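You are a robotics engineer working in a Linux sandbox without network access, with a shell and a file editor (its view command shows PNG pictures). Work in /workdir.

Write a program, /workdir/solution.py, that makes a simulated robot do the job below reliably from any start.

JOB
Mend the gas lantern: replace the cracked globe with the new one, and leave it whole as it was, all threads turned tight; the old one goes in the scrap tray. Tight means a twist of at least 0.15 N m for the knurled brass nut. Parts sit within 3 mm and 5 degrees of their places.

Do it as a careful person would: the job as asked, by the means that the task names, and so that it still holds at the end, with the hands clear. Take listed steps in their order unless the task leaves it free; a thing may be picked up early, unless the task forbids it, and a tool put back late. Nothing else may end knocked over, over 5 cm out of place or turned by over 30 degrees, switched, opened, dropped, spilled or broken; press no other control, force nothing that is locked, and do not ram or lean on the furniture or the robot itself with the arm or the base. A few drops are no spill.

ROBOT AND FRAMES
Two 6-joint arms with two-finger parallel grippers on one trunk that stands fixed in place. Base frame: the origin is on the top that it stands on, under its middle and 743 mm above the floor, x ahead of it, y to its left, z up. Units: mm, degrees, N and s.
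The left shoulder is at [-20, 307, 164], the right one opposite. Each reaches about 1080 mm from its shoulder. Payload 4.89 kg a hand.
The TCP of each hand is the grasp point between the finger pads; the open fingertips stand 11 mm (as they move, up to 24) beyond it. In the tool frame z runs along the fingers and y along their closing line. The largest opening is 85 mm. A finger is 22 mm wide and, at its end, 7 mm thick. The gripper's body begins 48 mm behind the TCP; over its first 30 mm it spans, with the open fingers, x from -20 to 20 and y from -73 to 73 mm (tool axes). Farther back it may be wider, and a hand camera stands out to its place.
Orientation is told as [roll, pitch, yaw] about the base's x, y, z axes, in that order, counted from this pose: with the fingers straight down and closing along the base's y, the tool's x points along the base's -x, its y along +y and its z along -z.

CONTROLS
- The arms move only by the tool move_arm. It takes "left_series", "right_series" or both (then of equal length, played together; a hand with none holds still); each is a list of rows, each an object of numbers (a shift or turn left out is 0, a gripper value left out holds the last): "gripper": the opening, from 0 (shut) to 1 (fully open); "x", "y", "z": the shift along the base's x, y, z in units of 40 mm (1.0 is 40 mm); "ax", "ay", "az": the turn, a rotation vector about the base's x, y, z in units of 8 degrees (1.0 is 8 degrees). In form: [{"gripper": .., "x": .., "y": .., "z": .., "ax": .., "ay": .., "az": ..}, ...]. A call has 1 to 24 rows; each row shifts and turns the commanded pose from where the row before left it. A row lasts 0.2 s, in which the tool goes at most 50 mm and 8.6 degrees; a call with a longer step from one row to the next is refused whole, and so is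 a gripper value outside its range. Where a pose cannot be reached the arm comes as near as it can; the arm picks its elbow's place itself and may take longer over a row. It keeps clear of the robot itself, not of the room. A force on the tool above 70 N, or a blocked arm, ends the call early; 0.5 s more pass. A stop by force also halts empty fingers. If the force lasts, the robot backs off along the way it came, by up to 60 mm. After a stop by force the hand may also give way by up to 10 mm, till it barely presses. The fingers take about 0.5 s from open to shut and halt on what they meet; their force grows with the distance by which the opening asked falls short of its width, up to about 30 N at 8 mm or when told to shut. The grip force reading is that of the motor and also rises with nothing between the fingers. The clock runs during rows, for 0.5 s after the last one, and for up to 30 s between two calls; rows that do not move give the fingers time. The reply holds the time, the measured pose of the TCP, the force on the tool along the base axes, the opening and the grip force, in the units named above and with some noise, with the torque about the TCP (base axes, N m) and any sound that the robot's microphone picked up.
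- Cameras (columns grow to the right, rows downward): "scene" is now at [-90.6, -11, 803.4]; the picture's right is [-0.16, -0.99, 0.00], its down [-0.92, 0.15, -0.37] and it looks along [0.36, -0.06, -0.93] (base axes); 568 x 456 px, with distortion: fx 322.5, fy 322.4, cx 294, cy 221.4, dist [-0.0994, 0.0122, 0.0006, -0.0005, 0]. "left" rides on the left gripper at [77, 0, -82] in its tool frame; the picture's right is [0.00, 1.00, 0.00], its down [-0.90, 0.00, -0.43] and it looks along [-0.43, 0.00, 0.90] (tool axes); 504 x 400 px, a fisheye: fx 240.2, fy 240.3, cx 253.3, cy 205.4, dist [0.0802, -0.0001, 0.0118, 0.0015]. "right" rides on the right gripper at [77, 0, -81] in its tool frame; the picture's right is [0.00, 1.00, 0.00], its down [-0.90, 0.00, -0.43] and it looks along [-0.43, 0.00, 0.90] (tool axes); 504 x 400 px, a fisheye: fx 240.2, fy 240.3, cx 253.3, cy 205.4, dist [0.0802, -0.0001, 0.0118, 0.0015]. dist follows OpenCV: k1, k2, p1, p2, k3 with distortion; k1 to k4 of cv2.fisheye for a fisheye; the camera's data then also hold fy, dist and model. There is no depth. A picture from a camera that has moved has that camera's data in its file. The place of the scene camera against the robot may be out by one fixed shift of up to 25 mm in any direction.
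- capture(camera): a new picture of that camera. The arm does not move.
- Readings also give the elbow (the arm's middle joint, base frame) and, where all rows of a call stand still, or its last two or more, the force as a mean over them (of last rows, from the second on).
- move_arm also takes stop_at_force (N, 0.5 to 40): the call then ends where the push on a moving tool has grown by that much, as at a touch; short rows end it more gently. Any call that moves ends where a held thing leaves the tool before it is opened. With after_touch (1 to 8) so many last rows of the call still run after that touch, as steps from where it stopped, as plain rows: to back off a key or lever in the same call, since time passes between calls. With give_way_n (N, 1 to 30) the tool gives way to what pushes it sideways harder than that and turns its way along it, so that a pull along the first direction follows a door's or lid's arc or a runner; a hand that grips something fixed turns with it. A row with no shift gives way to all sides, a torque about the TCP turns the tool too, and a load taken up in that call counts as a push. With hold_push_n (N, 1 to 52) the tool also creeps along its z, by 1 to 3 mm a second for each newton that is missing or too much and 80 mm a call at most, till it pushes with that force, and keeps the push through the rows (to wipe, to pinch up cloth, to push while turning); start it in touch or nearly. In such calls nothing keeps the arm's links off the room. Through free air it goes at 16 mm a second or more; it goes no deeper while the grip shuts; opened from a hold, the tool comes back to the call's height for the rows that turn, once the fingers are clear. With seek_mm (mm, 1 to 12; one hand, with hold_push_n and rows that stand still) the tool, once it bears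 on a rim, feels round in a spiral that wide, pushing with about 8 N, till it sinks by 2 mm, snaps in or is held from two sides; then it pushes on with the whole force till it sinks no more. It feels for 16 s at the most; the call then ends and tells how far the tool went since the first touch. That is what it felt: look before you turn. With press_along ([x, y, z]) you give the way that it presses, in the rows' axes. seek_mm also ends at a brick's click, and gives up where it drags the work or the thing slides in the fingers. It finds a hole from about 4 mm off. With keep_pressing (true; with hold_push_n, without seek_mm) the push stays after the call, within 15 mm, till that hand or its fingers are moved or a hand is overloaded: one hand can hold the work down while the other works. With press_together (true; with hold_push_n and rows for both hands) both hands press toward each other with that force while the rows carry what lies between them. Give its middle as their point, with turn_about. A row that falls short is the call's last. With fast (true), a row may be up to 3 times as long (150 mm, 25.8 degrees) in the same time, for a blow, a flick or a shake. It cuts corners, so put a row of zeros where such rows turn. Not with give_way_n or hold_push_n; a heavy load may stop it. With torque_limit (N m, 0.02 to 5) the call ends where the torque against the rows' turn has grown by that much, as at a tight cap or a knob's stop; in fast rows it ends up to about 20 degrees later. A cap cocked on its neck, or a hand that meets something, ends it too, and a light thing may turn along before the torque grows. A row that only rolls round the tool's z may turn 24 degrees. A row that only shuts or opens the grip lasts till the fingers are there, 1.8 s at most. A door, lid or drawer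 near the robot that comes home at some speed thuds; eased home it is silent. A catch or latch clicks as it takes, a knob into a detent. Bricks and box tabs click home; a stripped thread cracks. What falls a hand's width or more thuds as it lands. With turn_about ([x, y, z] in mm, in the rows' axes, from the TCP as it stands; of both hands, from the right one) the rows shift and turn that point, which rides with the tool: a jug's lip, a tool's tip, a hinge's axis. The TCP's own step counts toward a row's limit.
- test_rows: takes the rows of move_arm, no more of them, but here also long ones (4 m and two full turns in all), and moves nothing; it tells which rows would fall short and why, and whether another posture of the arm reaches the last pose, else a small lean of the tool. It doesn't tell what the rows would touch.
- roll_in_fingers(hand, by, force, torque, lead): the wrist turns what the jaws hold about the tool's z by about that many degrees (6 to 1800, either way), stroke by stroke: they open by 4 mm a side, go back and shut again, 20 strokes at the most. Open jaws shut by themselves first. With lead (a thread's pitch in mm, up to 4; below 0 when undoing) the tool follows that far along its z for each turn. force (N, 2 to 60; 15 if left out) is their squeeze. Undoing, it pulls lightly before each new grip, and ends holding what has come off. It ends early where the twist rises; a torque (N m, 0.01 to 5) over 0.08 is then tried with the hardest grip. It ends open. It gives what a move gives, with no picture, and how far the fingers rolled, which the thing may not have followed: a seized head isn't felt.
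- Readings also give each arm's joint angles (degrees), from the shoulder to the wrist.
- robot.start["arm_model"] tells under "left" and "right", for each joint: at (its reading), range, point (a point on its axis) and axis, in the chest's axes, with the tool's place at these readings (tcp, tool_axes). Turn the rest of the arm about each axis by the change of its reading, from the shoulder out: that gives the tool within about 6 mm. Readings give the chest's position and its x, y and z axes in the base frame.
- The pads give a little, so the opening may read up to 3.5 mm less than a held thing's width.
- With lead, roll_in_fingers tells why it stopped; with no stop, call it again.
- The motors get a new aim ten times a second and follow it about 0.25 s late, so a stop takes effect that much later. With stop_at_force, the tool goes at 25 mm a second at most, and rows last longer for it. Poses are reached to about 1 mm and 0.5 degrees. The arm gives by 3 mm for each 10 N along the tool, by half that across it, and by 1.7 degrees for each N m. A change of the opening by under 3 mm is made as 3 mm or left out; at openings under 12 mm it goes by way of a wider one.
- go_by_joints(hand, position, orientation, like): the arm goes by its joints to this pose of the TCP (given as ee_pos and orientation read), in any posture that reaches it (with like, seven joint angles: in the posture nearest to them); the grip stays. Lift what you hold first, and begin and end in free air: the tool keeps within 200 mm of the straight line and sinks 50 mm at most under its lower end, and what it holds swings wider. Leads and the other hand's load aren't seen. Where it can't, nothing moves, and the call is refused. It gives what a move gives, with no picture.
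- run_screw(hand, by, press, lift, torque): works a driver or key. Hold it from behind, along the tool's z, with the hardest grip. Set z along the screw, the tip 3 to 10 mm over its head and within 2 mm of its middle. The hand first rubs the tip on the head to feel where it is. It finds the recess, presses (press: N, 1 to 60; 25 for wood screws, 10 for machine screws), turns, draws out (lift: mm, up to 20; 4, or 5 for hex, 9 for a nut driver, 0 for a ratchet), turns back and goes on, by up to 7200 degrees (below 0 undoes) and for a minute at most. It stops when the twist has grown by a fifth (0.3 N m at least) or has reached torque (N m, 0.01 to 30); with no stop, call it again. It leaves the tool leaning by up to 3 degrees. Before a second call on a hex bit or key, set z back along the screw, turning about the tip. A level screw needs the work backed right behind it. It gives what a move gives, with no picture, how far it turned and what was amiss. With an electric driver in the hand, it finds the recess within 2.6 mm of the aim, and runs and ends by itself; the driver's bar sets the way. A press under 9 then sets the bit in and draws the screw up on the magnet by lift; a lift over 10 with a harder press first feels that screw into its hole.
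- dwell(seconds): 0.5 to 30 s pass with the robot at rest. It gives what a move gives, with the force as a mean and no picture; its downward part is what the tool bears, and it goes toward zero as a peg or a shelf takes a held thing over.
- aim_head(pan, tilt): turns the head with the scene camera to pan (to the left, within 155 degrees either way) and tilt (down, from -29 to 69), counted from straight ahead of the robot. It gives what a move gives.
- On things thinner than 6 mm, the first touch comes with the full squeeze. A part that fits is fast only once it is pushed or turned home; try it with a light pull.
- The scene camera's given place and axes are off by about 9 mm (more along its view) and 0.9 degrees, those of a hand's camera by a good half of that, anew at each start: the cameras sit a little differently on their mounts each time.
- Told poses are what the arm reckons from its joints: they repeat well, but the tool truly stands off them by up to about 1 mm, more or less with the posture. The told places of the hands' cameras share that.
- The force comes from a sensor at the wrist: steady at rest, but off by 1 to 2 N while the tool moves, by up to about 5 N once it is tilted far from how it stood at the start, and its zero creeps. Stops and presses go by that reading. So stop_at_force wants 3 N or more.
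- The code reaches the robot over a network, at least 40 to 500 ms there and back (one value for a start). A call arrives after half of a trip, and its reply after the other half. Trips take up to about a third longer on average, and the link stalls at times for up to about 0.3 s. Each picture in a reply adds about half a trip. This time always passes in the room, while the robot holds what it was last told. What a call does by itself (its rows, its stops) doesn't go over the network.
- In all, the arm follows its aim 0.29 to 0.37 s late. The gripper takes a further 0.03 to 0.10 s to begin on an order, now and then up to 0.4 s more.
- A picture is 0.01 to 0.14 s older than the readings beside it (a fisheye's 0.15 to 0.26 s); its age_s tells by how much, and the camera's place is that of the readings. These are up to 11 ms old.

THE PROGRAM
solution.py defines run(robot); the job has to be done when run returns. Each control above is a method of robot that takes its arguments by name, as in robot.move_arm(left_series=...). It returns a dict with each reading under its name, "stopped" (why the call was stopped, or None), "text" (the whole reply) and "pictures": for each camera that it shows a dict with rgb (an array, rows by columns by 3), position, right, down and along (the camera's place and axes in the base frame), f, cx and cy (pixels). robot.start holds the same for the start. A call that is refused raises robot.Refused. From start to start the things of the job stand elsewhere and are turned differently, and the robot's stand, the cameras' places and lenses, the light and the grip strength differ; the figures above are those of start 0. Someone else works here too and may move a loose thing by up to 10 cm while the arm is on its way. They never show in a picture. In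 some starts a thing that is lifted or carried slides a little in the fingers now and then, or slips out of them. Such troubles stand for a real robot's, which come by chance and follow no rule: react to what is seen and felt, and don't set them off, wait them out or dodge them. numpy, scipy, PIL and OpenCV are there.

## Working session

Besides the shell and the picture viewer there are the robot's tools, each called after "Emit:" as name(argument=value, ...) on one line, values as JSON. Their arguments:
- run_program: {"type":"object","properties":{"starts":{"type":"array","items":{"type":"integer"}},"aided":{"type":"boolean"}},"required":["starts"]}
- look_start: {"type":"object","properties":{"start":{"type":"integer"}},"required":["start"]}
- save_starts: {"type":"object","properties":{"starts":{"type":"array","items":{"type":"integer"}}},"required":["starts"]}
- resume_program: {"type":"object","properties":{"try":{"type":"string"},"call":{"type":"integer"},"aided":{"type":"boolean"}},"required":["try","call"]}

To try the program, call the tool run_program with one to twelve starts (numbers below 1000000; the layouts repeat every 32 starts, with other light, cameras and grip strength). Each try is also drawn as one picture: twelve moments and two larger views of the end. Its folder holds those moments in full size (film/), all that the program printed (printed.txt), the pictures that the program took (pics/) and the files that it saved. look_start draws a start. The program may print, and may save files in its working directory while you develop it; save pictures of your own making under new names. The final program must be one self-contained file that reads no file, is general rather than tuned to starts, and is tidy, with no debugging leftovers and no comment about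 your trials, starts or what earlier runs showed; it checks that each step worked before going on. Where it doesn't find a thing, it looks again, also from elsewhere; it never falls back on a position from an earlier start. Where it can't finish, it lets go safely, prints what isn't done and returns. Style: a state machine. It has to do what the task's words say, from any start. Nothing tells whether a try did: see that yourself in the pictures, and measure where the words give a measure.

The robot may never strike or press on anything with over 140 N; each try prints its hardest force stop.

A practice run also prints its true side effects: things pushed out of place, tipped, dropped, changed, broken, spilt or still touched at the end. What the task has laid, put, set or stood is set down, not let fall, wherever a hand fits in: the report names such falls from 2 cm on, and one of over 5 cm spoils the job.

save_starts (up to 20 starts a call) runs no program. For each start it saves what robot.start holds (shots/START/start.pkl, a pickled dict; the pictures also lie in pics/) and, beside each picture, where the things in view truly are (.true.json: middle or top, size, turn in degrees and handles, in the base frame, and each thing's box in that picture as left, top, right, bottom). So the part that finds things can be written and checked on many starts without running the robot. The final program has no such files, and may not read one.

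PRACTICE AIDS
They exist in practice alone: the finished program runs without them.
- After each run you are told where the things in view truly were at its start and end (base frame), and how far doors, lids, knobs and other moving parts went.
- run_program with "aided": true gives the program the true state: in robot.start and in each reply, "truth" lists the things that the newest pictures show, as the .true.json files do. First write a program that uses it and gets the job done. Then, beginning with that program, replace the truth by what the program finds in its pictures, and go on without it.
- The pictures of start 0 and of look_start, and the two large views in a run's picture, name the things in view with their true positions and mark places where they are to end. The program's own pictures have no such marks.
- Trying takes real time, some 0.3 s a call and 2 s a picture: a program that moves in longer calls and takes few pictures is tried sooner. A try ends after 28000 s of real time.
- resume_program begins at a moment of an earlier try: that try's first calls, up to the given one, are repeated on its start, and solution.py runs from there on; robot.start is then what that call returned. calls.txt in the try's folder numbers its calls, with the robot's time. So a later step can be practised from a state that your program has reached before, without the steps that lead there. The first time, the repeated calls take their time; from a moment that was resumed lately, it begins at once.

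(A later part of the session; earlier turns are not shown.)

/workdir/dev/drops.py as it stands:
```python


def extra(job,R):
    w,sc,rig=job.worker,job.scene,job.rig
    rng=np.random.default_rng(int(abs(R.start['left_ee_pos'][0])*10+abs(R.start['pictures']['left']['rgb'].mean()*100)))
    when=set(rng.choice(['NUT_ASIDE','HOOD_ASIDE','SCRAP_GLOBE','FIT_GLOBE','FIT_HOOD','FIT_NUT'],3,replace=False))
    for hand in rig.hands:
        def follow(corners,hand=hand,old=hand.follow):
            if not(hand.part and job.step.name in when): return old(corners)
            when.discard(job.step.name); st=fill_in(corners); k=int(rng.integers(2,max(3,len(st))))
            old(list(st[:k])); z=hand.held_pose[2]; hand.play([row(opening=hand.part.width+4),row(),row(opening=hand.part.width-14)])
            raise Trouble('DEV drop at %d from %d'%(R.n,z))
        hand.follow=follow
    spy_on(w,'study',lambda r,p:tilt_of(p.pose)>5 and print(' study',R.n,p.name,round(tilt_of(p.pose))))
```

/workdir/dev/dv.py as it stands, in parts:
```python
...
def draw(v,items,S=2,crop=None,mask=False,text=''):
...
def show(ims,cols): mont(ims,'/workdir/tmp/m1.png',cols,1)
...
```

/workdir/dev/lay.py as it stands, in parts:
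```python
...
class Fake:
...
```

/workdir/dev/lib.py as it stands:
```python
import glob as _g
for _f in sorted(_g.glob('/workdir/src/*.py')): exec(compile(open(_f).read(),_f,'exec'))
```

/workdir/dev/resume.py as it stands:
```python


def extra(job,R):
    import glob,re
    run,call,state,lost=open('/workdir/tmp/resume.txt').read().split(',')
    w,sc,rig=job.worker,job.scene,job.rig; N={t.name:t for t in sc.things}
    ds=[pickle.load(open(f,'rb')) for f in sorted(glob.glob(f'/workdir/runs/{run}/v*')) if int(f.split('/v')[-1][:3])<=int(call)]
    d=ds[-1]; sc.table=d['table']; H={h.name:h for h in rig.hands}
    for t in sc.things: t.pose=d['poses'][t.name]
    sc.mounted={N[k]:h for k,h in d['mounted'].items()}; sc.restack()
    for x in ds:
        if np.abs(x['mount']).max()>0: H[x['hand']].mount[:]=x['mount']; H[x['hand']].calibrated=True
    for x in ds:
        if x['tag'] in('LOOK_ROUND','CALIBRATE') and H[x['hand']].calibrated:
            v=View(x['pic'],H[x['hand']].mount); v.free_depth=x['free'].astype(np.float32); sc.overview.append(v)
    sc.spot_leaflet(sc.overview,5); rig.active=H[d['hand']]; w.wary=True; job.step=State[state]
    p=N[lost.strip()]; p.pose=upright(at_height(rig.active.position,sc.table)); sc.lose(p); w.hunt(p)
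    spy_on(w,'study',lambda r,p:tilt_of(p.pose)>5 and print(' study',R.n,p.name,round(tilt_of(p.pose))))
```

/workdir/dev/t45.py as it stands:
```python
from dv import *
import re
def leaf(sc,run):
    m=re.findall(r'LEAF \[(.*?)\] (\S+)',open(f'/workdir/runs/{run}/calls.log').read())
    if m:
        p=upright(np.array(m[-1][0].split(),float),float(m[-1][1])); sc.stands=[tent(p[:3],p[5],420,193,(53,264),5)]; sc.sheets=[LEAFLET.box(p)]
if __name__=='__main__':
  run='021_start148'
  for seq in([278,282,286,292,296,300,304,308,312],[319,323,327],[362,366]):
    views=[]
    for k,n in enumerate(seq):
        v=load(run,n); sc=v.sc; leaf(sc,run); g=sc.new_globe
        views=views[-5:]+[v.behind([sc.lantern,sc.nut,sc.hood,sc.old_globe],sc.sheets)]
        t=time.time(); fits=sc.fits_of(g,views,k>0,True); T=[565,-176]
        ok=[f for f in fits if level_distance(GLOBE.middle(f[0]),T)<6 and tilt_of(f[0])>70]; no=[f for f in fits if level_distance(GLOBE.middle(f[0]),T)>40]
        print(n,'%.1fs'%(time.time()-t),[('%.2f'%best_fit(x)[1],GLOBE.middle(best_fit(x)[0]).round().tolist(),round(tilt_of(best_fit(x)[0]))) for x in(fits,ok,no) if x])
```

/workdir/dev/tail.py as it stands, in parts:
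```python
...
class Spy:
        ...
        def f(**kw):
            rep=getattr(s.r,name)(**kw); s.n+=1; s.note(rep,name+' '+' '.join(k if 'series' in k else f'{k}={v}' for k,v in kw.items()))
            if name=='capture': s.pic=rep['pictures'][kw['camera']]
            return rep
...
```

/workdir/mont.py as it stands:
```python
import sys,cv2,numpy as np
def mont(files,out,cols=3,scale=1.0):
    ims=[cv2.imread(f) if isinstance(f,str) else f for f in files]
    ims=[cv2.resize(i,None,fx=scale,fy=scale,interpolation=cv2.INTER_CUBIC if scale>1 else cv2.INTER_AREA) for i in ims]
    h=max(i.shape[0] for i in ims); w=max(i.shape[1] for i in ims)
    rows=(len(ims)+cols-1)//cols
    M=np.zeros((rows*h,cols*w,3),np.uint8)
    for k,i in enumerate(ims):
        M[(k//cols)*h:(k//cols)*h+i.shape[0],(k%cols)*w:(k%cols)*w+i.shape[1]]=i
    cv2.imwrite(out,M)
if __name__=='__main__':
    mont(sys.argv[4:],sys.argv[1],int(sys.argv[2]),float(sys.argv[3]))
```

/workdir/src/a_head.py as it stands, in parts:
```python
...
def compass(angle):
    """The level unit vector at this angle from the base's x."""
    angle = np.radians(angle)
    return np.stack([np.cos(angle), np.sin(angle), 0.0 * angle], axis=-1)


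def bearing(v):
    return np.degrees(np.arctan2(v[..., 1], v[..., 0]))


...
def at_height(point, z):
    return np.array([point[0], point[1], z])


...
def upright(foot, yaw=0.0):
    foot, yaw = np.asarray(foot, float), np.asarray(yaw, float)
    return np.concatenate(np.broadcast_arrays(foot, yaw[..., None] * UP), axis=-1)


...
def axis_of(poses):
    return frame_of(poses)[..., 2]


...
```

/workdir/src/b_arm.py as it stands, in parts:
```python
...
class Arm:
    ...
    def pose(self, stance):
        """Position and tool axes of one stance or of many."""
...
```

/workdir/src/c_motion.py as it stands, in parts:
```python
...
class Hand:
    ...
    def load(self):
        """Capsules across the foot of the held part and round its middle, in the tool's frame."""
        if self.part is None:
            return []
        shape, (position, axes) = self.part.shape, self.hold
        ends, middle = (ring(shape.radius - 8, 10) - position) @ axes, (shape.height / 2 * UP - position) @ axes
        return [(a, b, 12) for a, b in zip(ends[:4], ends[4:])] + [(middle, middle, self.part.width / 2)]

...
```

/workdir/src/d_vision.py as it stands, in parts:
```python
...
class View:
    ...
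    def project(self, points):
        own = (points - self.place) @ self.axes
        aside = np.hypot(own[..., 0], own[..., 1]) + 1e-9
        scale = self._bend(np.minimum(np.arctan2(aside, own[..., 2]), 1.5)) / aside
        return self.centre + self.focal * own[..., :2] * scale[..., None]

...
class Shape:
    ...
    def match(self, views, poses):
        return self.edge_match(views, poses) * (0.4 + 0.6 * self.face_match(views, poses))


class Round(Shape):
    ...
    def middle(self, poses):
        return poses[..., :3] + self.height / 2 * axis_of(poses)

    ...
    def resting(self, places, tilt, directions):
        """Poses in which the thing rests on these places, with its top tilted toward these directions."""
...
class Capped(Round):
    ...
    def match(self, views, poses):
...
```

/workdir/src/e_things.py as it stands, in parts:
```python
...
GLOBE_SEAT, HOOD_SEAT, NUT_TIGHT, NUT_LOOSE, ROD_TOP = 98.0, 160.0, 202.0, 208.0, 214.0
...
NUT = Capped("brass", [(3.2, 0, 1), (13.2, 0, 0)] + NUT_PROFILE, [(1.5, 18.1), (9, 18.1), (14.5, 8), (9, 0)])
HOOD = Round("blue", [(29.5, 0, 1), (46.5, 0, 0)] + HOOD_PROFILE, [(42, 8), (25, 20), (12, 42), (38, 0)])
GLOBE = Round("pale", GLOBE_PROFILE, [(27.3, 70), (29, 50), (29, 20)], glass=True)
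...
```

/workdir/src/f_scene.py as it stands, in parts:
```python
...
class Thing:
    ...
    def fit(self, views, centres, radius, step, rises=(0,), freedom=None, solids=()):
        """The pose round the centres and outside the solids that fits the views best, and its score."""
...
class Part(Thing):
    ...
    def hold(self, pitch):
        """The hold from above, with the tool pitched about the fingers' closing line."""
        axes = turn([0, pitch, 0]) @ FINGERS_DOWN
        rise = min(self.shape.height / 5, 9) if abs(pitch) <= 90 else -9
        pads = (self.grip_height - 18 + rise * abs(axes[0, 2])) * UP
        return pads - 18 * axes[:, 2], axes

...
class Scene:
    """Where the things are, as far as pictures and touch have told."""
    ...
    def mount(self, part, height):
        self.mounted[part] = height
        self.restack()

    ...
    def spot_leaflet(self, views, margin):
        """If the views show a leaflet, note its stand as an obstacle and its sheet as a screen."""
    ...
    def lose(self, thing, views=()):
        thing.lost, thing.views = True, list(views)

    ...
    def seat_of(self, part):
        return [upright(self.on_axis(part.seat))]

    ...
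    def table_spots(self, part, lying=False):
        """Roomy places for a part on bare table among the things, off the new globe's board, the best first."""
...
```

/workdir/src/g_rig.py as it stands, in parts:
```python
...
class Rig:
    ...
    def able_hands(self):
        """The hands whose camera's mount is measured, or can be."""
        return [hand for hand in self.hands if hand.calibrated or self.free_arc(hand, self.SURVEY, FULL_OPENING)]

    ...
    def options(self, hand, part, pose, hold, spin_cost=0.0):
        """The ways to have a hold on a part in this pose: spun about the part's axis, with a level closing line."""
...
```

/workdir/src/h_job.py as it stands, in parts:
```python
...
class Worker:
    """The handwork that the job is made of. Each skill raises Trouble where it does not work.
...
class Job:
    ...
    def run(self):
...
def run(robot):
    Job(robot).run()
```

```bash
cd /workdir && sed -i 's/sc.leaflet=tent(\(.*\),5)$/sc.stands=[tent(\1,5)]/' dev/lay.py && python - <<'E'
s=open('dev/resume.py').read()
s=s.replace("""for f in sorted(glob.glob(f'/workdir/runs/{run}/v*')) if int(f.split('/v')[-1][:3])<=int(call)]""","""for r,c in zip(run.split(),call.split()) for f in sorted(glob.glob(f'/workdir/runs/{r}/v*')) if int(f.split('/v')[-1].split('_')[0])<=int(c)]""")
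s=s.replace("p.pose=upright(at_height(rig.active.position,sc.table)); sc.lose(p)","p.pose=upright(at_height(rig.active.position,sc.table)) if d['held'] else p.pose; sc.lose(p)")
s=s.replace("    sc.spot_leaflet(","    if state=='FIT_HOOD': sc.mount(sc.new_globe,GLOBE_SEAT)\n    sc.spot_leaflet(")
open('dev/resume.py','w').write(s)
E
./build tail resume; echo "020_start114 023_start114,159 75,FIT_HOOD,hood" > tmp/resume.txt
```

```text
2068 solution.py
```

Emit:
resume_program(try="023_start114", call=234, aided=true)

```text
start 114: the program ran to its end; ended at 1075 s after 248 calls; force stops 0; side effects: none; picture: runs/024_start114/film.png
truly, at the start (base frame, mm): gas lantern tank middle [155.0, -87.0, 102.0], turned 144.0 degrees; new globe middle [294.0, -332.0, 36.0], turned -163.0 degrees; lantern hood middle [155.0, -87.0, 176.0], turned 144.0 degrees; knurled brass nut middle [155.0, -87.0, 206.0], turned 144.0 degrees; cracked globe middle [155.0, -87.0, 128.0], turned 144.0 degrees; lantern scrap top [174.0, 199.0, -1.0], turned 95.0 degrees
truly, at the end (base frame, mm): gas lantern tank middle [154.0, -87.0, 102.0], turned 145.0 degrees; new globe middle [293.0, -332.0, 36.0], turned -161.0 degrees; lantern hood middle [135.0, -285.0, 22.0], turned -33.0 degrees; knurled brass nut middle [180.0, 41.0, 4.0], turned 108.0 degrees; cracked globe middle [175.0, 198.0, 34.0], turned 145.0 degrees; lantern scrap top [174.0, 199.0, -1.0], turned 95.0 degrees; lantern leaflet middle [-203.0, -187.0, 127.0], turned 89.0 degrees; spare globe board middle [281.0, -379.0, -2.0], turned 79.0 degrees; scrap tray middle [174.0, 199.0, 9.0], turned 95.0 degrees
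 study 18 hood 180
 study 39 hood 126
Setback in trying to put the hood back: no hand can take the hood to its place.
 study 59 hood 126
Setback in trying to put the hood back: no hand can take the hood to its place.
 study 77 hood 126
Setback in trying to put the hood back: no hand can take the hood to its place.
 study 95 hood 126
Setback in trying to put the hood back: no hand can take the hood to its place.
 study 113 hood 126
Setback in trying to put the hood back: no hand can take the hood to its place.
 study 131 hood 126
Setback in trying to put the hood back: no hand can take the hood to its place.
 study 152 hood 126
Setback in trying to put the hood back: no hand can take the hood to its place.
 study 170 hood 126
Setback in trying to put the hood back: no hand can take the hood to its place.
 study 188 hood 126
Setback in trying to put the hood back: no hand can take the hood to its place.
 study 208 hood 126
Setback in trying to put the hood back: no hand can take the hood to its place.
 study 226 hood 126
Setback in trying to put the hood back: no hand can take the hood to its place.
 study 244 hood 126
Setback in trying to put the hood back: no hand can take the hood to its place.
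Not done: put the hood back; put the nut back; tighten the nut; check the finished work.
1075s
```

```bash
cd /workdir/dev && cat > t48.py <<'E'
from t45 import *
from lay import Fake
run='024_start114'; v=load(run,39) ; v=load(run,59)
w=Worker(Fake(18)); rig=w.rig; sc=rig.scene=w.scene=v.sc; leaf(sc,run); h=sc.hood
Scene.bareness=staticmethod(lambda p,v:1)
rig.hands[0].calibrated=True
print(h.pose,bearing(axis_of(h.pose)),[x.name for x in rig.able_hands()])
for hand in rig.hands:
    print(hand.name,'seat',[(q,len(rig.options(hand,h,sc.seat_of(h)[0],h.hold(q)))) for q in (70,80,90,-70,-80,-90)])
    print('table',[(q,sum(len(rig.options(hand,h,s,h.hold(q)))>0 for s in sc.table_spots(h)[:10])) for q in (70,80,90,-70,-80,-90)])
    for d in range(0,360,30):
        p=HOOD.resting(np.array([110,-283,sc.table])+25*compass(d+180),126,d)
        print(' ',d,[len(rig.options(hand,h,p,h.hold(q))) for q in (70,80,90,100,110,-70,-80,-90,-100,-110)],end='')
    print()
E
python t48.py; cd ..; dev/seg 024_start114 18 28 150 | grep -v "r33\|r130"
```

```text
[ 152.5 -287.1   35.2   -9.5 -125.6  175.7] 175.6936748758965 ['left', 'right']
left seat [(70, 10), (80, 7), (90, 7), (-70, 9), (-80, 3), (-90, 0)]
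table [(70, 10), (80, 0), (90, 0), (-70, 0), (-80, 0), (-90, 0)]
  0 [0, 0, 0, 0, 0, 0, 0, 0, 0, 0]  30 [0, 0, 0, 0, 0, 1, 0, 0, 0, 0]  60 [0, 0, 0, 0, 1, 0, 0, 0, 0, 0]  90 [0, 0, 0, 0, 1, 0, 0, 0, 0, 0]  120 [0, 0, 0, 0, 0, 0, 0, 0, 0, 0]  150 [0, 0, 0, 0, 0, 0, 0, 0, 0, 0]  180 [0, 0, 0, 0, 0, 0, 0, 0, 0, 0]  210 [0, 0, 0, 0, 0, 0, 0, 0, 0, 0]  240 [0, 0, 0, 0, 0, 0, 0, 0, 0, 0]  270 [0, 0, 0, 0, 0, 0, 0, 0, 0, 0]  300 [0, 0, 0, 0, 0, 0, 0, 0, 0, 0]  330 [0, 0, 0, 0, 0, 0, 0, 0, 0, 0]
right seat [(70, 10), (80, 9), (90, 8), (-70, 9), (-80, 3), (-90, 0)]
table [(70, 6), (80, 0), (90, 0), (-70, 0), (-80, 0), (-90, 0)]
  0 [0, 0, 0, 0, 0, 0, 0, 0, 0, 0]  30 [0, 0, 0, 0, 0, 0, 0, 0, 0, 0]  60 [0, 0, 1, 0, 0, 0, 1, 0, 0, 0]  90 [0, 0, 1, 0, 0, 0, 0, 0, 0, 0]  120 [0, 0, 1, 0, 0, 0, 0, 0, 0, 0]  150 [0, 0, 0, 0, 0, 0, 0, 0, 0, 0]  180 [0, 0, 0, 0, 0, 0, 0, 0, 0, 0]  210 [0, 0, 0, 0, 0, 0, 0, 0, 0, 0]  240 [0, 0, 0, 0, 0, 0, 0, 0, 0, 0]  270 [0, 0, 0, 0, 0, 0, 0, 0, 0, 0]  300 [0, 0, 0, 0, 0, 0, 0, 0, 0, 0]  330 [0, 0, 0, 0, 0, 0, 0, 0, 0, 0]
# 18 hood r12 v3 0.56 -0.2 0.0 -0.3 tilt 179.9 180
19  left 500.4 64.8 -184.3 95.0 0.3 -0.1 73.2 -0.1 0.1 -0.5 -0.01 -0.03 0.0 0.0  
21  left 503.2 154.2 -283.2 124.2 0.4 0.1 -11.6 -0.7 -0.5 -0.1 0.07 -0.12 0.0 0.0  
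# 23 hood r12 v1 0.59 0.5 -0.3 -1.3 tilt 179.3 180
24  left F8.0 509.5 154.4 -283.2 64.0 0.2 0.0 -11.7 -0.2 0.0 -0.3 -0.01 -0.04 -0.01 0.0  
25  left F8.0 512.2 175.3 -283.2 38.4 0.3 0.0 -11.7 -0.5 -0.4 -0.6 0.08 -0.07 0.0 0.0 (lanhood 136 -285 22 -33.0 127) 
26  left 514.1 175.3 -283.3 123.5 0.2 0.0 -11.7 -0.8 -0.5 -1.0 0.08 -0.14 -0.01 0.0 (lanhood 135 -285 22 -33.0 127) 
27  left 515.8 175.3 -283.3 124.0 0.2 0.0 -11.7 -0.9 -0.6 -0.7 0.11 -0.14 -0.02 85.1  
```

```bash
cd /workdir && sed -i 's/k=int(rng.integers(2,max(3,len(st))))/k=int(rng.integers(2,min(8,max(3,len(st)))))/; s/,3,replace=False/,2,replace=False/' dev/drops.py && ./build tail drops
```

```text
2063 solution.py
```

Emit:
run_program(starts=[161,162,164,167,169,172,175,178,182,185], aided=true)

```text
start 161: the program ran to its end; ended at 898 s after 460 calls; force stops 0; side effects: none; picture: runs/025_start161/film.png
truly, at the start (base frame, mm): gas lantern tank middle [151.0, -11.0, 106.0], turned 156.0 degrees; new globe middle [267.0, -309.0, 40.0], turned 149.0 degrees; lantern hood middle [151.0, -11.0, 180.0], turned 156.0 degrees; knurled brass nut middle [151.0, -11.0, 210.0], turned 156.0 degrees; cracked globe middle [151.0, -11.0, 132.0], turned 156.0 degrees; lantern scrap top [174.0, 209.0, 3.0], turned 92.0 degrees
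truly, at the end (base frame, mm): gas lantern tank middle [151.0, -11.0, 106.0], turned 154.0 degrees; new globe middle [151.0, -12.0, 132.0], turned 151.0 degrees; lantern hood middle [151.0, -11.0, 180.0], turned 71.0 degrees; knurled brass nut middle [151.0, -11.0, 210.0], turned -164.0 degrees; cracked globe middle [174.0, 210.0, 38.0], turned -175.0 degrees; lantern scrap top [174.0, 209.0, 3.0], turned 92.0 degrees; scrap tray middle [174.0, 209.0, 13.0], turned 92.0 degrees
!! 159 heard: thud
Setback in trying to set the hood aside: DEV drop at 159 from 242.
Setback in trying to put the cracked globe in the scrap tray: the left hand did not end its move (stopped in row 7 (left hand): the held thing left the tool; the commanded pose is now the measured one).
!! 254 heard: thud
Setback in trying to fit the new globe: DEV drop at 254 from 183.
The nut took 0.26 N m and is 0.0 mm from its first height.
The lantern is mended and the cracked globe is in the scrap tray.
l0 l0 l0 l0 l0 l0 l0 l10 898s

start 162: the program ran to its end; ended at 706 s after 418 calls; force stops 0; side effects: none; picture: runs/025_start162/film.png
truly, at the start (base frame, mm): gas lantern tank middle [151.0, -64.0, 107.0], turned 51.0 degrees; new globe middle [240.0, -304.0, 39.0], turned -15.0 degrees; lantern hood middle [151.0, -64.0, 180.0], turned 51.0 degrees; knurled brass nut middle [151.0, -64.0, 210.0], turned 51.0 degrees; cracked globe middle [151.0, -64.0, 132.0], turned 51.0 degrees; lantern scrap top [173.0, 254.0, 3.0], turned 109.0 degrees
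truly, at the end (base frame, mm): gas lantern tank middle [152.0, -62.0, 107.0], turned 55.0 degrees; new globe middle [153.0, -62.0, 132.0], turned 15.0 degrees; lantern hood middle [152.0, -61.0, 180.0], turned 110.0 degrees; knurled brass nut middle [152.0, -62.0, 210.0], turned -4.0 degrees; cracked globe middle [193.0, 263.0, 38.0], turned -52.0 degrees; lantern scrap top [173.0, 253.0, 3.0], turned 109.0 degrees; scrap tray middle [173.0, 253.0, 13.0], turned 109.0 degrees
Setback in trying to set the nut aside: DEV drop at 128 from 247.
!! 184 heard: thud
Setback in trying to set the hood aside: DEV drop at 184 from 243.
 study 236 new globe 9
 study 279 hood 11
The nut took 0.28 N m and is 0.3 mm from its first height.
The lantern is mended and the cracked globe is in the scrap tray.
l0 l0 l0 l0 l9 l11 l0 706s

start 164: the program ran to its end; ended at 1504 s after 871 calls; force stops 0; side effects: none; picture: runs/025_start164/film.png
truly, at the start (base frame, mm): gas lantern tank middle [149.0, -59.0, 103.0], turned 139.0 degrees; new globe middle [231.0, -329.0, 35.0], turned -102.0 degrees; lantern hood middle [149.0, -59.0, 177.0], turned 139.0 degrees; knurled brass nut middle [149.0, -59.0, 207.0], turned 139.0 degrees; cracked globe middle [149.0, -59.0, 129.0], turned 139.0 degrees; lantern scrap top [241.0, 265.0, 0.0], turned 123.0 degrees
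truly, at the end (base frame, mm): gas lantern tank middle [151.0, -58.0, 103.0], turned 139.0 degrees; new globe middle [151.0, -58.0, 129.0], turned -6.0 degrees; lantern hood middle [151.0, -58.0, 177.0], turned 139.0 degrees; knurled brass nut middle [151.0, -58.0, 207.0], turned -55.0 degrees; cracked globe middle [244.0, 265.0, 35.0], turned -119.0 degrees; lantern scrap top [241.0, 265.0, 0.0], turned 123.0 degrees; scrap tray middle [241.0, 265.0, 10.0], turned 123.0 degrees; lantern leaflet middle [-172.0, 26.0, 128.0], turned 98.0 degrees
Setback in trying to set the nut aside: DEV drop at 127 from 240.
!! 154 heard: thud
Setback in trying to set the nut aside: the left hand did not end its move (stopped in row 10 (left hand): the held thing left the tool; the commanded pose is now the measured one).
 study 233 new globe 10
!! 255 heard: thud
Setback in trying to fit the new globe: DEV drop at 255 from 87.
 study 276 new globe 90
Setback in trying to fit the new globe: the new globe does not go down into its place.
Setback in trying to fit the new globe: the new globe does not go down into its place.
 study 359 new globe 90
Setback in trying to put the nut back: the fingers met something on their way to the nut.
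 study 500 nut 180
 study 545 nut 90
 study 594 nut 90
 study 642 nut 90
Setback in trying to put the nut back: the nut does not stay as it is laid.
 study 692 nut 90
Setback in trying to put the nut back: the nut has moved.
 study 723 nut 90
Setback in trying to put the nut back: the nut has slipped out of the fingers.
The nut took 0.32 N m and is 0.8 mm from its first height.
The lantern is mended and the cracked globe is in the scrap tray.
l0 l0 l0 l0 l9 l0 l45 r0 r60 l1 l1 l1 l10 r15 1504s

start 167: the program ran to its end; ended at 1000 s after 570 calls; force stops 0; side effects: none; picture: runs/025_start167/film.png
truly, at the start (base frame, mm): gas lantern tank middle [342.0, -23.0, 103.0], turned 83.0 degrees; new globe middle [203.0, -180.0, 36.0], turned -106.0 degrees; lantern hood middle [342.0, -23.0, 176.0], turned 83.0 degrees; knurled brass nut middle [342.0, -23.0, 206.0], turned 83.0 degrees; cracked globe middle [342.0, -23.0, 128.0], turned 83.0 degrees; lantern scrap top [496.0, 166.0, -1.0], turned 77.0 degrees
truly, at the end (base frame, mm): gas lantern tank middle [341.0, -21.0, 103.0], turned 81.0 degrees; new globe middle [340.0, -22.0, 128.0], turned -73.0 degrees; lantern hood middle [341.0, -22.0, 176.0], turned 80.0 degrees; knurled brass nut middle [341.0, -21.0, 206.0], turned -14.0 degrees; cracked globe middle [498.0, 166.0, 34.0], turned 22.0 degrees; lantern scrap top [496.0, 166.0, -1.0], turned 77.0 degrees; scrap tray middle [496.0, 166.0, 9.0], turned 77.0 degrees; lantern leaflet middle [234.0, 297.0, 128.0], turned 52.0 degrees; keep carton short first flap middle [-174.0, 494.0, 209.0], turned to 120.0 degrees (shut 0.0, open 190.0)
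truly, parts that move: keep carton short first flap turns from 0 (shut) to 190 (open) degrees: 120 at the start, 120 to 120 on the way, 120 at the end
!! 126 heard: thud
Setback in trying to set the nut aside: DEV drop at 126 from 242.
!! 227 heard: thud
Setback in trying to fit the new globe: DEV drop at 227 from 146.
 study 246 new globe 90
 study 330 nut 90
Setback in trying to put the nut back: the nut has moved.
 study 355 nut 90
 study 397 nut 90
The nut took 0.21 N m and is 0.2 mm from its first height.
The lantern is mended and the cracked globe is in the scrap tray.
l0 l0 l0 l0 l30 l0 l0 r30 r0 999s

start 169: the program ran to its end; ended at 915 s after 481 calls; force stops 0; side effects: none; picture: runs/025_start169/film.png
truly, at the start (base frame, mm): gas lantern tank middle [236.0, -138.0, 99.0], turned 97.0 degrees; new globe middle [157.0, -331.0, 33.0], turned -7.0 degrees; lantern hood middle [236.0, -138.0, 173.0], turned 97.0 degrees; knurled brass nut middle [236.0, -138.0, 203.0], turned 97.0 degrees; cracked globe middle [236.0, -138.0, 125.0], turned 97.0 degrees; lantern scrap top [228.0, 136.0, -4.0], turned 64.0 degrees
truly, at the end (base frame, mm): gas lantern tank middle [236.0, -137.0, 99.0], turned 97.0 degrees; new globe middle [-87.0, -142.0, 20.0], turned 166.0 degrees; lantern hood middle [40.0, 161.0, 13.0], turned 141.0 degrees; knurled brass nut middle [99.0, -140.0, 1.0], turned 175.0 degrees; cracked globe middle [231.0, 137.0, 31.0], turned 60.0 degrees; lantern leaflet middle [-215.0, -181.0, 124.0], turned 80.0 degrees; spare globe board middle [196.0, -297.0, -5.0], turned 99.0 degrees
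!! 185 heard: thud
Setback in trying to put the cracked globe in the scrap tray: DEV drop at 185 from 235.
!! 268 heard: thud
Setback in trying to fit the new globe: DEV drop at 268 from 236.
 study 293 new globe 90
Setback in trying to fit the new globe: no hand can take the new globe to its place.
 study 313 new globe 90
Setback in trying to fit the new globe: no hand can take the new globe to its place.
 study 331 new globe 90
Setback in trying to fit the new globe: no hand can take the new globe to its place.
 study 349 new globe 90
Setback in trying to fit the new globe: no hand can take the new globe to its place.
 study 367 new globe 90
Setback in trying to fit the new globe: no hand can take the new globe to its place.
 study 385 new globe 90
Setback in trying to fit the new globe: no hand can take the new globe to its place.
 study 403 new globe 90
Setback in trying to fit the new globe: no hand can take the new globe to its place.
 study 421 new globe 90
Setback in trying to fit the new globe: no hand can take the new globe to its place.
 study 439 new globe 90
Setback in trying to fit the new globe: no hand can take the new globe to its place.
 study 459 new globe 90
Setback in trying to fit the new globe: no hand can take the new globe to its place.
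 study 477 new globe 90
Setback in trying to fit the new globe: no hand can take the new globe to its place.
Not done: fit the new globe; put the hood back; put the nut back; tighten the nut; check the finished work.
l0 l0 l0 l0 l15 915s

start 172: the program ran to its end; ended at 851 s after 507 calls; force stops 0; side effects: none; picture: runs/025_start172/film.png
truly, at the start (base frame, mm): gas lantern tank middle [162.0, 39.0, 100.0], turned 89.0 degrees; new globe middle [247.0, -243.0, 33.0], turned 47.0 degrees; lantern hood middle [162.0, 39.0, 174.0], turned 89.0 degrees; knurled brass nut middle [162.0, 39.0, 204.0], turned 89.0 degrees; cracked globe middle [162.0, 39.0, 126.0], turned 89.0 degrees; lantern scrap top [183.0, 217.0, -3.0], turned 58.0 degrees
truly, at the end (base frame, mm): gas lantern tank middle [162.0, 40.0, 100.0], turned 92.0 degrees; new globe middle [162.0, 40.0, 126.0], turned 4.0 degrees; lantern hood middle [162.0, 41.0, 174.0], turned 20.0 degrees; knurled brass nut middle [162.0, 40.0, 204.0], turned -154.0 degrees; cracked globe middle [186.0, 218.0, 32.0], turned 134.0 degrees; lantern scrap top [183.0, 217.0, -3.0], turned 58.0 degrees; scrap tray middle [183.0, 217.0, 7.0], turned 58.0 degrees; spare globe board middle [181.0, -237.0, -4.0], turned 99.0 degrees
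!! 127 heard: thud
Setback in trying to set the nut aside: DEV drop at 127 from 240.
!! 157 heard: thud
Setback in trying to set the hood aside: DEV drop at 157 from 199.
 study 205 new globe 11
 study 288 nut 180
 study 329 nut 90
The nut took 0.22 N m and is 0.1 mm from its first height.
The lantern is mended and the cracked globe is in the scrap tray.
l0 l0 l0 l11 l5 l30 r30 r0 851s

start 175: the program ran to its end; ended at 965 s after 496 calls; force stops 0; side effects: none; picture: runs/025_start175/film.png
truly, at the start (base frame, mm): gas lantern tank middle [220.0, -19.0, 97.0], turned 69.0 degrees; new globe middle [205.0, -304.0, 31.0], turned 57.0 degrees; lantern hood middle [220.0, -19.0, 171.0], turned 69.0 degrees; knurled brass nut middle [220.0, -19.0, 201.0], turned 69.0 degrees; cracked globe middle [220.0, -19.0, 123.0], turned 69.0 degrees; lantern scrap top [219.0, 208.0, -6.0], turned 110.0 degrees
truly, at the end (base frame, mm): gas lantern tank middle [218.0, -18.0, 97.0], turned 68.0 degrees; new globe middle [219.0, -19.0, 123.0], turned 95.0 degrees; lantern hood middle [219.0, -19.0, 171.0], turned 66.0 degrees; knurled brass nut middle [218.0, -18.0, 201.0], turned 68.0 degrees; cracked globe middle [218.0, 211.0, 29.0], turned 135.0 degrees; lantern scrap top [219.0, 208.0, -6.0], turned 110.0 degrees; scrap tray middle [219.0, 208.0, 4.0], turned 110.0 degrees
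Setback in trying to set the nut aside: DEV drop at 128 from 236.
!! 284 heard: thud
Setback in trying to fit the new globe: DEV drop at 284 from 102.
 study 305 new globe 12
The nut took 0.23 N m and is 0.6 mm from its first height.
The lantern is mended and the cracked globe is in the scrap tray.
l0 r0 r0 r0 l0 r12 r0 r0 964s

start 178: the program ran to its end; ended at 695 s after 415 calls; force stops 0; side effects: lantern old was dropped, not set down; picture: runs/025_start178/film.png
truly, at the start (base frame, mm): gas lantern tank middle [155.0, -87.0, 102.0], turned 144.0 degrees; new globe middle [294.0, -332.0, 36.0], turned -163.0 degrees; lantern hood middle [155.0, -87.0, 176.0], turned 144.0 degrees; knurled brass nut middle [155.0, -87.0, 206.0], turned 144.0 degrees; cracked globe middle [155.0, -87.0, 128.0], turned 144.0 degrees; lantern scrap top [174.0, 199.0, -1.0], turned 95.0 degrees
truly, at the end (base frame, mm): gas lantern tank middle [154.0, -87.0, 102.0], turned 145.0 degrees; new globe middle [294.0, -332.0, 36.0], turned -163.0 degrees; lantern hood middle [120.0, -240.0, 16.0], turned 174.0 degrees; knurled brass nut middle [200.0, 39.0, 4.0], turned 108.0 degrees; cracked globe middle [-221.0, 430.0, 24.0], turned -55.0 degrees; lantern scrap top [174.0, 200.0, -1.0], turned 94.0 degrees; spare globe board middle [281.0, -379.0, -2.0], turned 79.0 degrees; lantern leaflet middle [-203.0, -188.0, 127.0], turned 89.0 degrees
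!! 187 heard: thud
Setback in trying to put the cracked globe in the scrap tray: DEV drop at 187 from 206.
Setback in trying to put the cracked globe in the scrap tray: the cracked globe is no longer in its place.
Setback in trying to put the cracked globe in the scrap tray: the cracked globe is no longer in its place.
Setback in trying to put the cracked globe in the scrap tray: the cracked globe is no longer in its place.
Setback in trying to put the cracked globe in the scrap tray: the cracked globe is no longer in its place.
Setback in trying to put the cracked globe in the scrap tray: the cracked globe is no longer in its place.
Setback in trying to put the cracked globe in the scrap tray: the cracked globe is no longer in its place.
Setback in trying to put the cracked globe in the scrap tray: the cracked globe is no longer in its place.
 study 344 cracked globe 90
Setback in trying to put the cracked globe in the scrap tray: the cracked globe is no longer in its place.
Setback in trying to put the cracked globe in the scrap tray: the cracked globe is no longer in its place.
Setback in trying to put the cracked globe in the scrap tray: the cracked globe is no longer in its place.
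Setback in trying to put the cracked globe in the scrap tray: the cracked globe is no longer in its place.
Not done: put the cracked globe in the scrap tray; fit the new globe; put the hood back; put the nut back; tighten the nut; check the finished work.
l0 l0 l0 694s

start 182: the program ran to its end; ended at 1172 s after 579 calls; force stops 0; side effects: none; picture: runs/025_start182/film.png
truly, at the start (base frame, mm): gas lantern tank middle [184.0, 51.0, 98.0], turned 37.0 degrees; new globe middle [162.0, -259.0, 29.0], turned 12.0 degrees; lantern hood middle [184.0, 51.0, 172.0], turned 37.0 degrees; knurled brass nut middle [184.0, 51.0, 202.0], turned 37.0 degrees; cracked globe middle [184.0, 51.0, 124.0], turned 37.0 degrees; lantern scrap top [203.0, 289.0, -5.0], turned 92.0 degrees
truly, at the end (base frame, mm): gas lantern tank middle [184.0, 49.0, 98.0], turned 37.0 degrees; new globe middle [183.0, 49.0, 124.0], turned -167.0 degrees; lantern hood middle [184.0, 49.0, 172.0], turned 56.0 degrees; knurled brass nut middle [184.0, 49.0, 202.0], turned 77.0 degrees; cracked globe middle [221.0, 275.0, 30.0], turned 156.0 degrees; lantern scrap top [203.0, 289.0, -5.0], turned 92.0 degrees; scrap tray middle [203.0, 289.0, 5.0], turned 92.0 degrees
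Setback in trying to fit the new globe: the left hand did not end its move (stopped in row 3 (left hand): the held thing left the tool; the commanded pose is now the measured one).
 study 230 new globe 90
Setback in trying to fit the new globe: the left hand did not end its move (stopped in row 5 (left hand): the held thing left the tool; the commanded pose is now the measured one).
 study 265 new globe 90
!! 339 heard: thud
Setback in trying to put the hood back: DEV drop at 339 from 202.
Setback in trying to put the hood back: the left hand did not end its move (stopped in row 3 (left hand): the held thing left the tool; the commanded pose is now the measured one).
!! 456 heard: thud
Setback in trying to put the nut back: DEV drop at 456 from 79.
The nut took 0.21 N m and is 0.2 mm from its first height.
The lantern is mended and the cracked globe is in the scrap tray.
l0 l0 l0 l7 l0 l0 l0 l0 l0 l1 l0 1172s

start 185: the program ran to its end; ended at 807 s after 470 calls; force stops 0; side effects: lantern old was dropped, not set down; picture: runs/025_start185/film.png
truly, at the start (base frame, mm): gas lantern tank middle [147.0, -85.0, 106.0], turned 81.0 degrees; new globe middle [267.0, -355.0, 40.0], turned -133.0 degrees; lantern hood middle [147.0, -85.0, 180.0], turned 81.0 degrees; knurled brass nut middle [147.0, -85.0, 210.0], turned 81.0 degrees; cracked globe middle [147.0, -85.0, 132.0], turned 81.0 degrees; lantern scrap top [153.0, 176.0, 3.0], turned 63.0 degrees
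truly, at the end (base frame, mm): gas lantern tank middle [147.0, -86.0, 106.0], turned 82.0 degrees; new globe middle [267.0, -355.0, 40.0], turned -133.0 degrees; lantern hood middle [20.0, -200.0, 20.0], turned 51.0 degrees; knurled brass nut middle [140.0, -221.0, 8.0], turned -160.0 degrees; cracked globe middle [86.0, -4.0, 27.0], turned -85.0 degrees; lantern scrap top [153.0, 176.0, 3.0], turned 63.0 degrees; spare globe board middle [226.0, -330.0, 2.0], turned 98.0 degrees
!! 190 heard: thud
Setback in trying to put the cracked globe in the scrap tray: DEV drop at 190 from 212.
Setback in trying to put the cracked globe in the scrap tray: the cracked globe is no longer in its place.
Setback in trying to put the cracked globe in the scrap tray: the cracked globe is no longer in its place.
Setback in trying to put the cracked globe in the scrap tray: the cracked globe is no longer in its place.
Setback in trying to put the cracked globe in the scrap tray: the cracked globe is no longer in its place.
Setback in trying to put the cracked globe in the scrap tray: the cracked globe is no longer in its place.
Setback in trying to put the cracked globe in the scrap tray: the cracked globe has moved.
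 study 336 cracked globe 90
Setback in trying to put the cracked globe in the scrap tray: the cracked globe is no longer in its place.
Setback in trying to put the cracked globe in the scrap tray: the cracked globe is no longer in its place.
Setback in trying to put the cracked globe in the scrap tray: the cracked globe is no longer in its place.
Setback in trying to put the cracked globe in the scrap tray: the cracked globe is no longer in its place.
Setback in trying to put the cracked globe in the scrap tray: the cracked globe is no longer in its place.
Not done: put the cracked globe in the scrap tray; fit the new globe; put the hood back; put the nut back; tighten the nut; check the finished work.
l0 l15 l0 807s
```

```bash
cd /workdir && for r in 178 185; do echo $r; awk '$3=="FIT" && $5=="cracked_globe" && $2>187 {if(!($2 in b)||$8>b[$2]){b[$2]=$8; l[$2]=$2" "$6" "$7" "$8" "int($9)" "int($10)" t"int($13)}} END{for(k in l) print l[k]}' runs/025_start$r/calls.log | sort -n | head -22 | paste - - - ; grep -o "craglobe', \[[^)]*" runs/025_start$r/calls.log | tail -2; done; f() { dev/seg $1 $2 $3 150 | grep -vE "r10 |r20 |r520|SLIP" | grep -E "nut|globe|lantern|STATE|TOUCH" | sed -E 's/^([0-9]+) +(left|right) (\S+ )?\S+ (\S+ \S+ \S+ \S+ \S+ \S+) \S+ \S+ (\S+) \S+ \S+ \S+ (\S+) \(/\1 \4 Fz \5 w\6 (/' | cut -c1-120; }; grep "STATE" runs/025_start164/calls.log | awk '{printf "%s %s; ",$2,$4}'; f 025_start164 277 308
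```

```text
178
194 r20 v1 0.22 396 -482 t12	198 r20 v2 0.43 485 -770 t83	210 r130 v2 0.17 358 -677 t9
216 r12 v1 0.47 486 -775 t90	228 r130 v2 0.16 492 -765 t99	234 r20 v1 0.31 479 -830 t98
246 r20 v3 0.20 470 -822 t98	252 r20 v1 0.34 479 -781 t80	264 r130 v2 0.17 357 -676 t12
270 r20 v1 0.33 503 -824 t101	282 r20 v3 0.16 486 -824 t97	288 r20 v1 0.29 489 -777 t98
292 r520 v2 0.31 763 -358 t89	304 r130 v2 0.29 908 -308 t89	310 r20 v1 0.09 687 -516 t100
314 r20 v2 0.54 539 -765 t75	326 r130 v2 0.27 514 -832 t89	332 r20 v1 0.38 488 -778 t96
344 r130 v2 0.35 483 -765 t80	349 r130 v1 0.19 479 -818 t90	355 r130 v2 0.25 479 -818 t90
359 r130 v2 0.31 472 -822 t97		
craglobe', [-221, 431, 24], -55.0, 90
craglobe', [-221, 430, 24], -55.0, 90
185
197 r130 v1 0.26 -2 -13 t0	201 r520 v2 0.43 371 483 t91	213 r130 v2 0.28 465 516 t89
219 r20 v1 0.25 310 508 t88	223 r20 v2 0.31 -56 306 t98	235 r20 v3 0.29 -105 344 t72
241 r20 v1 0.15 45 221 t83	245 r20 v2 0.28 68 -39 t14	249 r20 v3 0.32 610 -326 t89
262 r20 v3 0.17 766 -349 t90	268 r20 v1 0.09 714 -230 t93	272 r20 v2 0.46 167 -305 t97
284 r20 v3 0.23 169 -305 t100	292 r20 v1 0.43 107 -348 t91	304 r130 v2 0.23 137 -405 t101
310 r20 v1 0.44 107 -351 t90	322 r20 v3 0.32 126 -308 t93	336 r130 v2 0.34 136 -308 t95
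369 r130 v1 0.21 116 -303 t90	375 r130 v2 0.26 154 -303 t90	381 r520 v2 0.42 121 -347 t89
395 r130 v2 0.28 149 -306 t96		
craglobe', [163, 68, 247], 52.0, 0
craglobe', [86, -4, 27], -85.0, 90
0 LOOK_ROUND; 32 CALIBRATE; 62 FIND_THINGS; 62 UNSCREW; 124 NUT_ASIDE; 127 RECOVER; 135 NUT_ASIDE; 154 RECOVER; 162 NUT_ASIDE; 162 HOOD_ASIDE; 190 SCRAP_GLOBE; 219 FIT_GLOBE; 255 RECOVER; 262 FIT_GLOBE; 312 RECOVER; 314 FIT_GLOBE; 332 RECOVER; 334 FIT_GLOBE; 389 FIT_HOOD; 457 FIT_NUT; 481 RECOVER; 483 FIT_NUT; 673 RECOVER; 675 FIT_NUT; 704 RECOVER; 706 FIT_NUT; 749 RECOVER; 759 FIT_NUT; 803 TIGHTEN; 856 INSPECT; 869 SCRAP_GLOBE; 869 WITHDRAW; # 281 new_globe r12 v1 0.42 -81.8 89.3 -9.2 tilt 89.5 9
# 286 new_globe r12 v1 0.47 -82.1 89.2 -9.9 tilt 89.9 9
# 290 new_globe r3 v1 0.44 -81.9 89.2 -10.0 tilt 89.7 9
# 294 new_globe r3 v1 0.45 -82.0 89.3 90.2 tilt 89.8 9
# 298 new_globe r3 v1 0.41 -82.5 270.4 240.8 tilt 6.2 9
302  left F5.0 497.7 159.1 -75.2 165.7 3.8 83.4 -56.5 -1.1 0.9 0.2 -0.02 -0.02 0.1 56.2  " 4 : TOUCH"
# 304 new_globe r3 v1 0.37 -79.7 268.2 100.3 tilt 0.0 9
306  left F5.0 502.3 159.0 -75.0 165.6 4.1 83.4 -56.3 -1.1 1.6 0.5 -0.01 -0.03 0.15 56.2  " 3 : TOUCH"
# 308 new_globe r3 v1 0.36 -79.8 268.3 100.2 tilt 0.1 9
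```

```bash
cd /workdir/dev && cat > t49.py <<'E'
from t45 import *
ims=[]
for n in (294,298,304):
    v=load('025_start164',n); part=v.N[v.d['held']]; p,s=part.fit([v],part.pose,3,3,range(-15,7,3)); print(n,s,part.shape.match([v],part.pose[None]))
    ims+=[draw(v,[(part.shape,part.pose)],1.0,(130,60,370,300))]
for run,n,off in(('178',198,(485,-770)),('178',314,(539,-765)),('185',201,(371,483)),('185',272,(167,-305)),('185',310,(107,-351)),('185',197,(0,0)),('185',201,(0,0)),('164',276,None),('167',246,None)):
    v=load('025_start'+run,n); T={'178':(-221,430),'185':(86,-4)}.get(run)
    c=np.r_[np.add(T,off),26] if T else GLOBE.middle(v.sc.new_globe.pose)
    px=np.clip(v.project(c).astype(int),60,[444,340]); ims+=[draw(v,[],2,(px[0]-60,px[1]-60,px[0]+60,px[1]+60))]
show(ims,6)
E
python t49.py
```

```text
294 0.4468044522490572 [0.4]
298 0.4606128630475486 [0.3]
304 0.4135316718628025 [0.3]
```

View /workdir/tmp/m1.png

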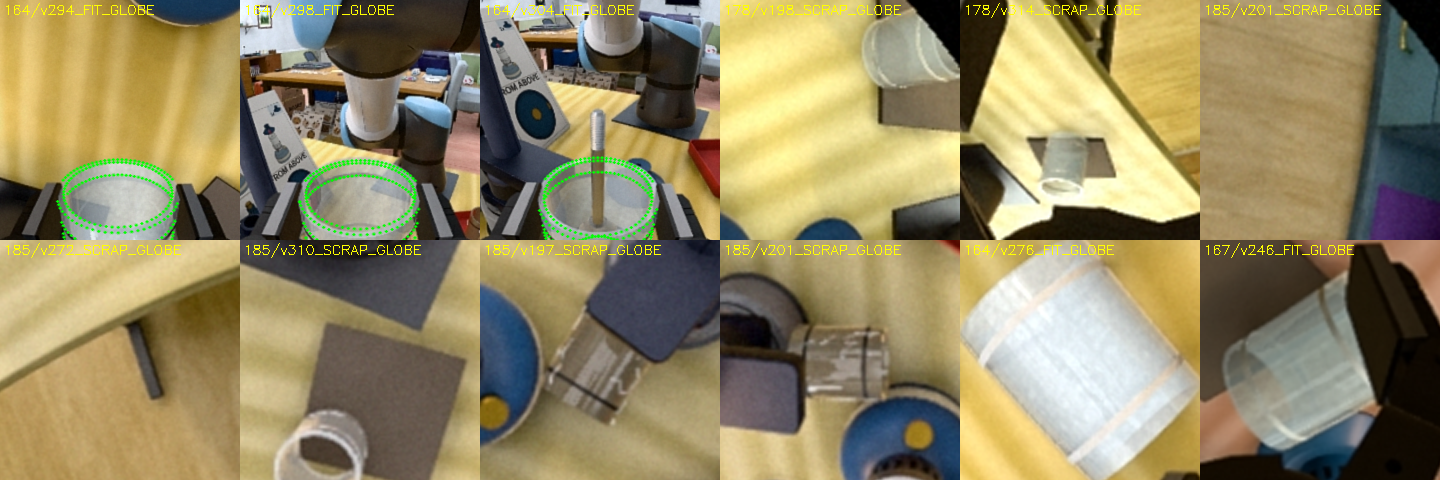

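```bash
cd /workdir; cat > dev/sg <<'E'
#!/bin/bash
/workdir/dev/seg $1 $2 $3 170 | grep -vE "r10 |r20 |r33 |r520|SLIP" | sed -E 's/^([0-9]+) +(left|right) (\S+ +)?\S+ (\S+ \S+ \S+ \S+ \S+ \S+) \S+ \S+ (\S+) \S+ \S+ \S+ (\S+) ( |\()/\1 \4 Fz \5 w\6 \7/' | cut -c1-${4:-110}
E
chmod +x dev/sg; dev/sg 025_start164 471 481; echo; dev/sg 025_start164 723 749; cd dev; cat > t44.py <<'E'
from dv import *
ims=[]
run=sys.argv[1]; fs=sorted(glob.glob(f'/workdir/runs/{run}/v*'))
for f in fs:
    n=int(f.split('/v')[-1].split('_')[0])
    if any(int(a)<=n<=int(b) for a,b in zip(sys.argv[2::2],sys.argv[3::2])):
        v=load(f); ims+=[draw(v,[(NUT,v.sc.nut.pose)],1.7,60)]
show(ims,7)
E
python t44.py 025_start164 470 481 723 749
```

```text
# 471 nut r12 v3 0.51 -22.2 79.6 -247.6 tilt 1.3 0
472 30.6 -201.7 430.2 -0.2 0.0 -174.8 Fz -0.4 w48.5  
474 -24.1 217.0 429.6 0.2 -0.1 15.0 Fz -0.3 w82.1  
476 102.7 34.7 190.4 -0.9 -12.1 -101.4 Fz 0.4 w48.5  
477 129.6 25.3 86.2 -0.2 -15.1 -105.0 Fz 0.2 w48.5  
# 479 nut r12 v1 0.29 -23.8 77.3 -247.5 tilt 1.9 0
480 126.2 19.3 86.1 -0.2 -15.0 -105.0 Fz -0.1 w48.5  
481 126.3 19.6 60.5 -0.2 -15.0 -104.9 Fz 0.4 w48.5  " 9 : TOUCH"
# 481 STATE RECOVER 768.2

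# 723 nut r12 v3 0.46 -1.1 1.0 0.8 tilt 95.8 88
724 -74.4 244.9 429.2 0.5 -0.4 -60.1 Fz -0.7 w48.5  
726 30.1 -201.2 428.7 0.2 0.0 30.0 Fz -0.6 w85.1  
728 62.7 112.6 128.1 0.5 9.7 -59.2 Fz 0.4 w48.5  
# 730 nut r12 v1 0.49 0.9 -1.3 -1.0 tilt 92.5 88
731 64.3 112.5 127.8 0.4 9.9 -58.7 Fz 0.8 w48.5  
732 64.5 112.2 36.4 0.4 9.9 -58.7 Fz 0.2 w48.5  
733 64.4 112.0 29.5 0.4 9.9 -58.7 Fz 0.3 w48.5  
# 735 nut r12 v1 0.47 1.0 -1.7 -0.7 tilt 91.8 88
736 64.4 112.1 29.5 0.4 9.9 -58.7 Fz 0.3 w48.5  
737 63.2 112.3 29.5 0.4 9.9 -58.7 Fz 0.1 w28.1 (branut 59 120 9 31.0 88) 
# 739 nut r3 v1 0.45 1.1 -2.0 -0.4 tilt 91.8 88
740 63.7 111.9 39.4 0.4 9.9 -58.7 Fz -0.4 w28.1 (branut 59 119 19 31.0 88) 
741 63.6 112.0 129.2 0.4 9.9 -58.7 Fz -0.3 w28.1 (branut 59 119 109 31.0 88) 
# 743 nut r3 v1 0.51 1.1 -0.7 -1.0 tilt 91.4 88
745 63.3 113.3 131.8 1.1 8.4 -57.7 Fz -1.4 w28.1 (branut 60 120 111 33.0 87) 
# 747 nut r3 v1 0.52 0.6 -1.0 -0.7 tilt 89.9 87
748 63.3 113.4 131.6 1.5 8.1 -57.7 Fz -1.2 w28.1  
749 63.5 112.2 39.4 1.4 8.1 -57.7 Fz 0.0 w14.4 (branut 51 129 5 15.0 0)  24 : the held thing left the tool; th
# 749 STATE RECOVER 1278.3
```

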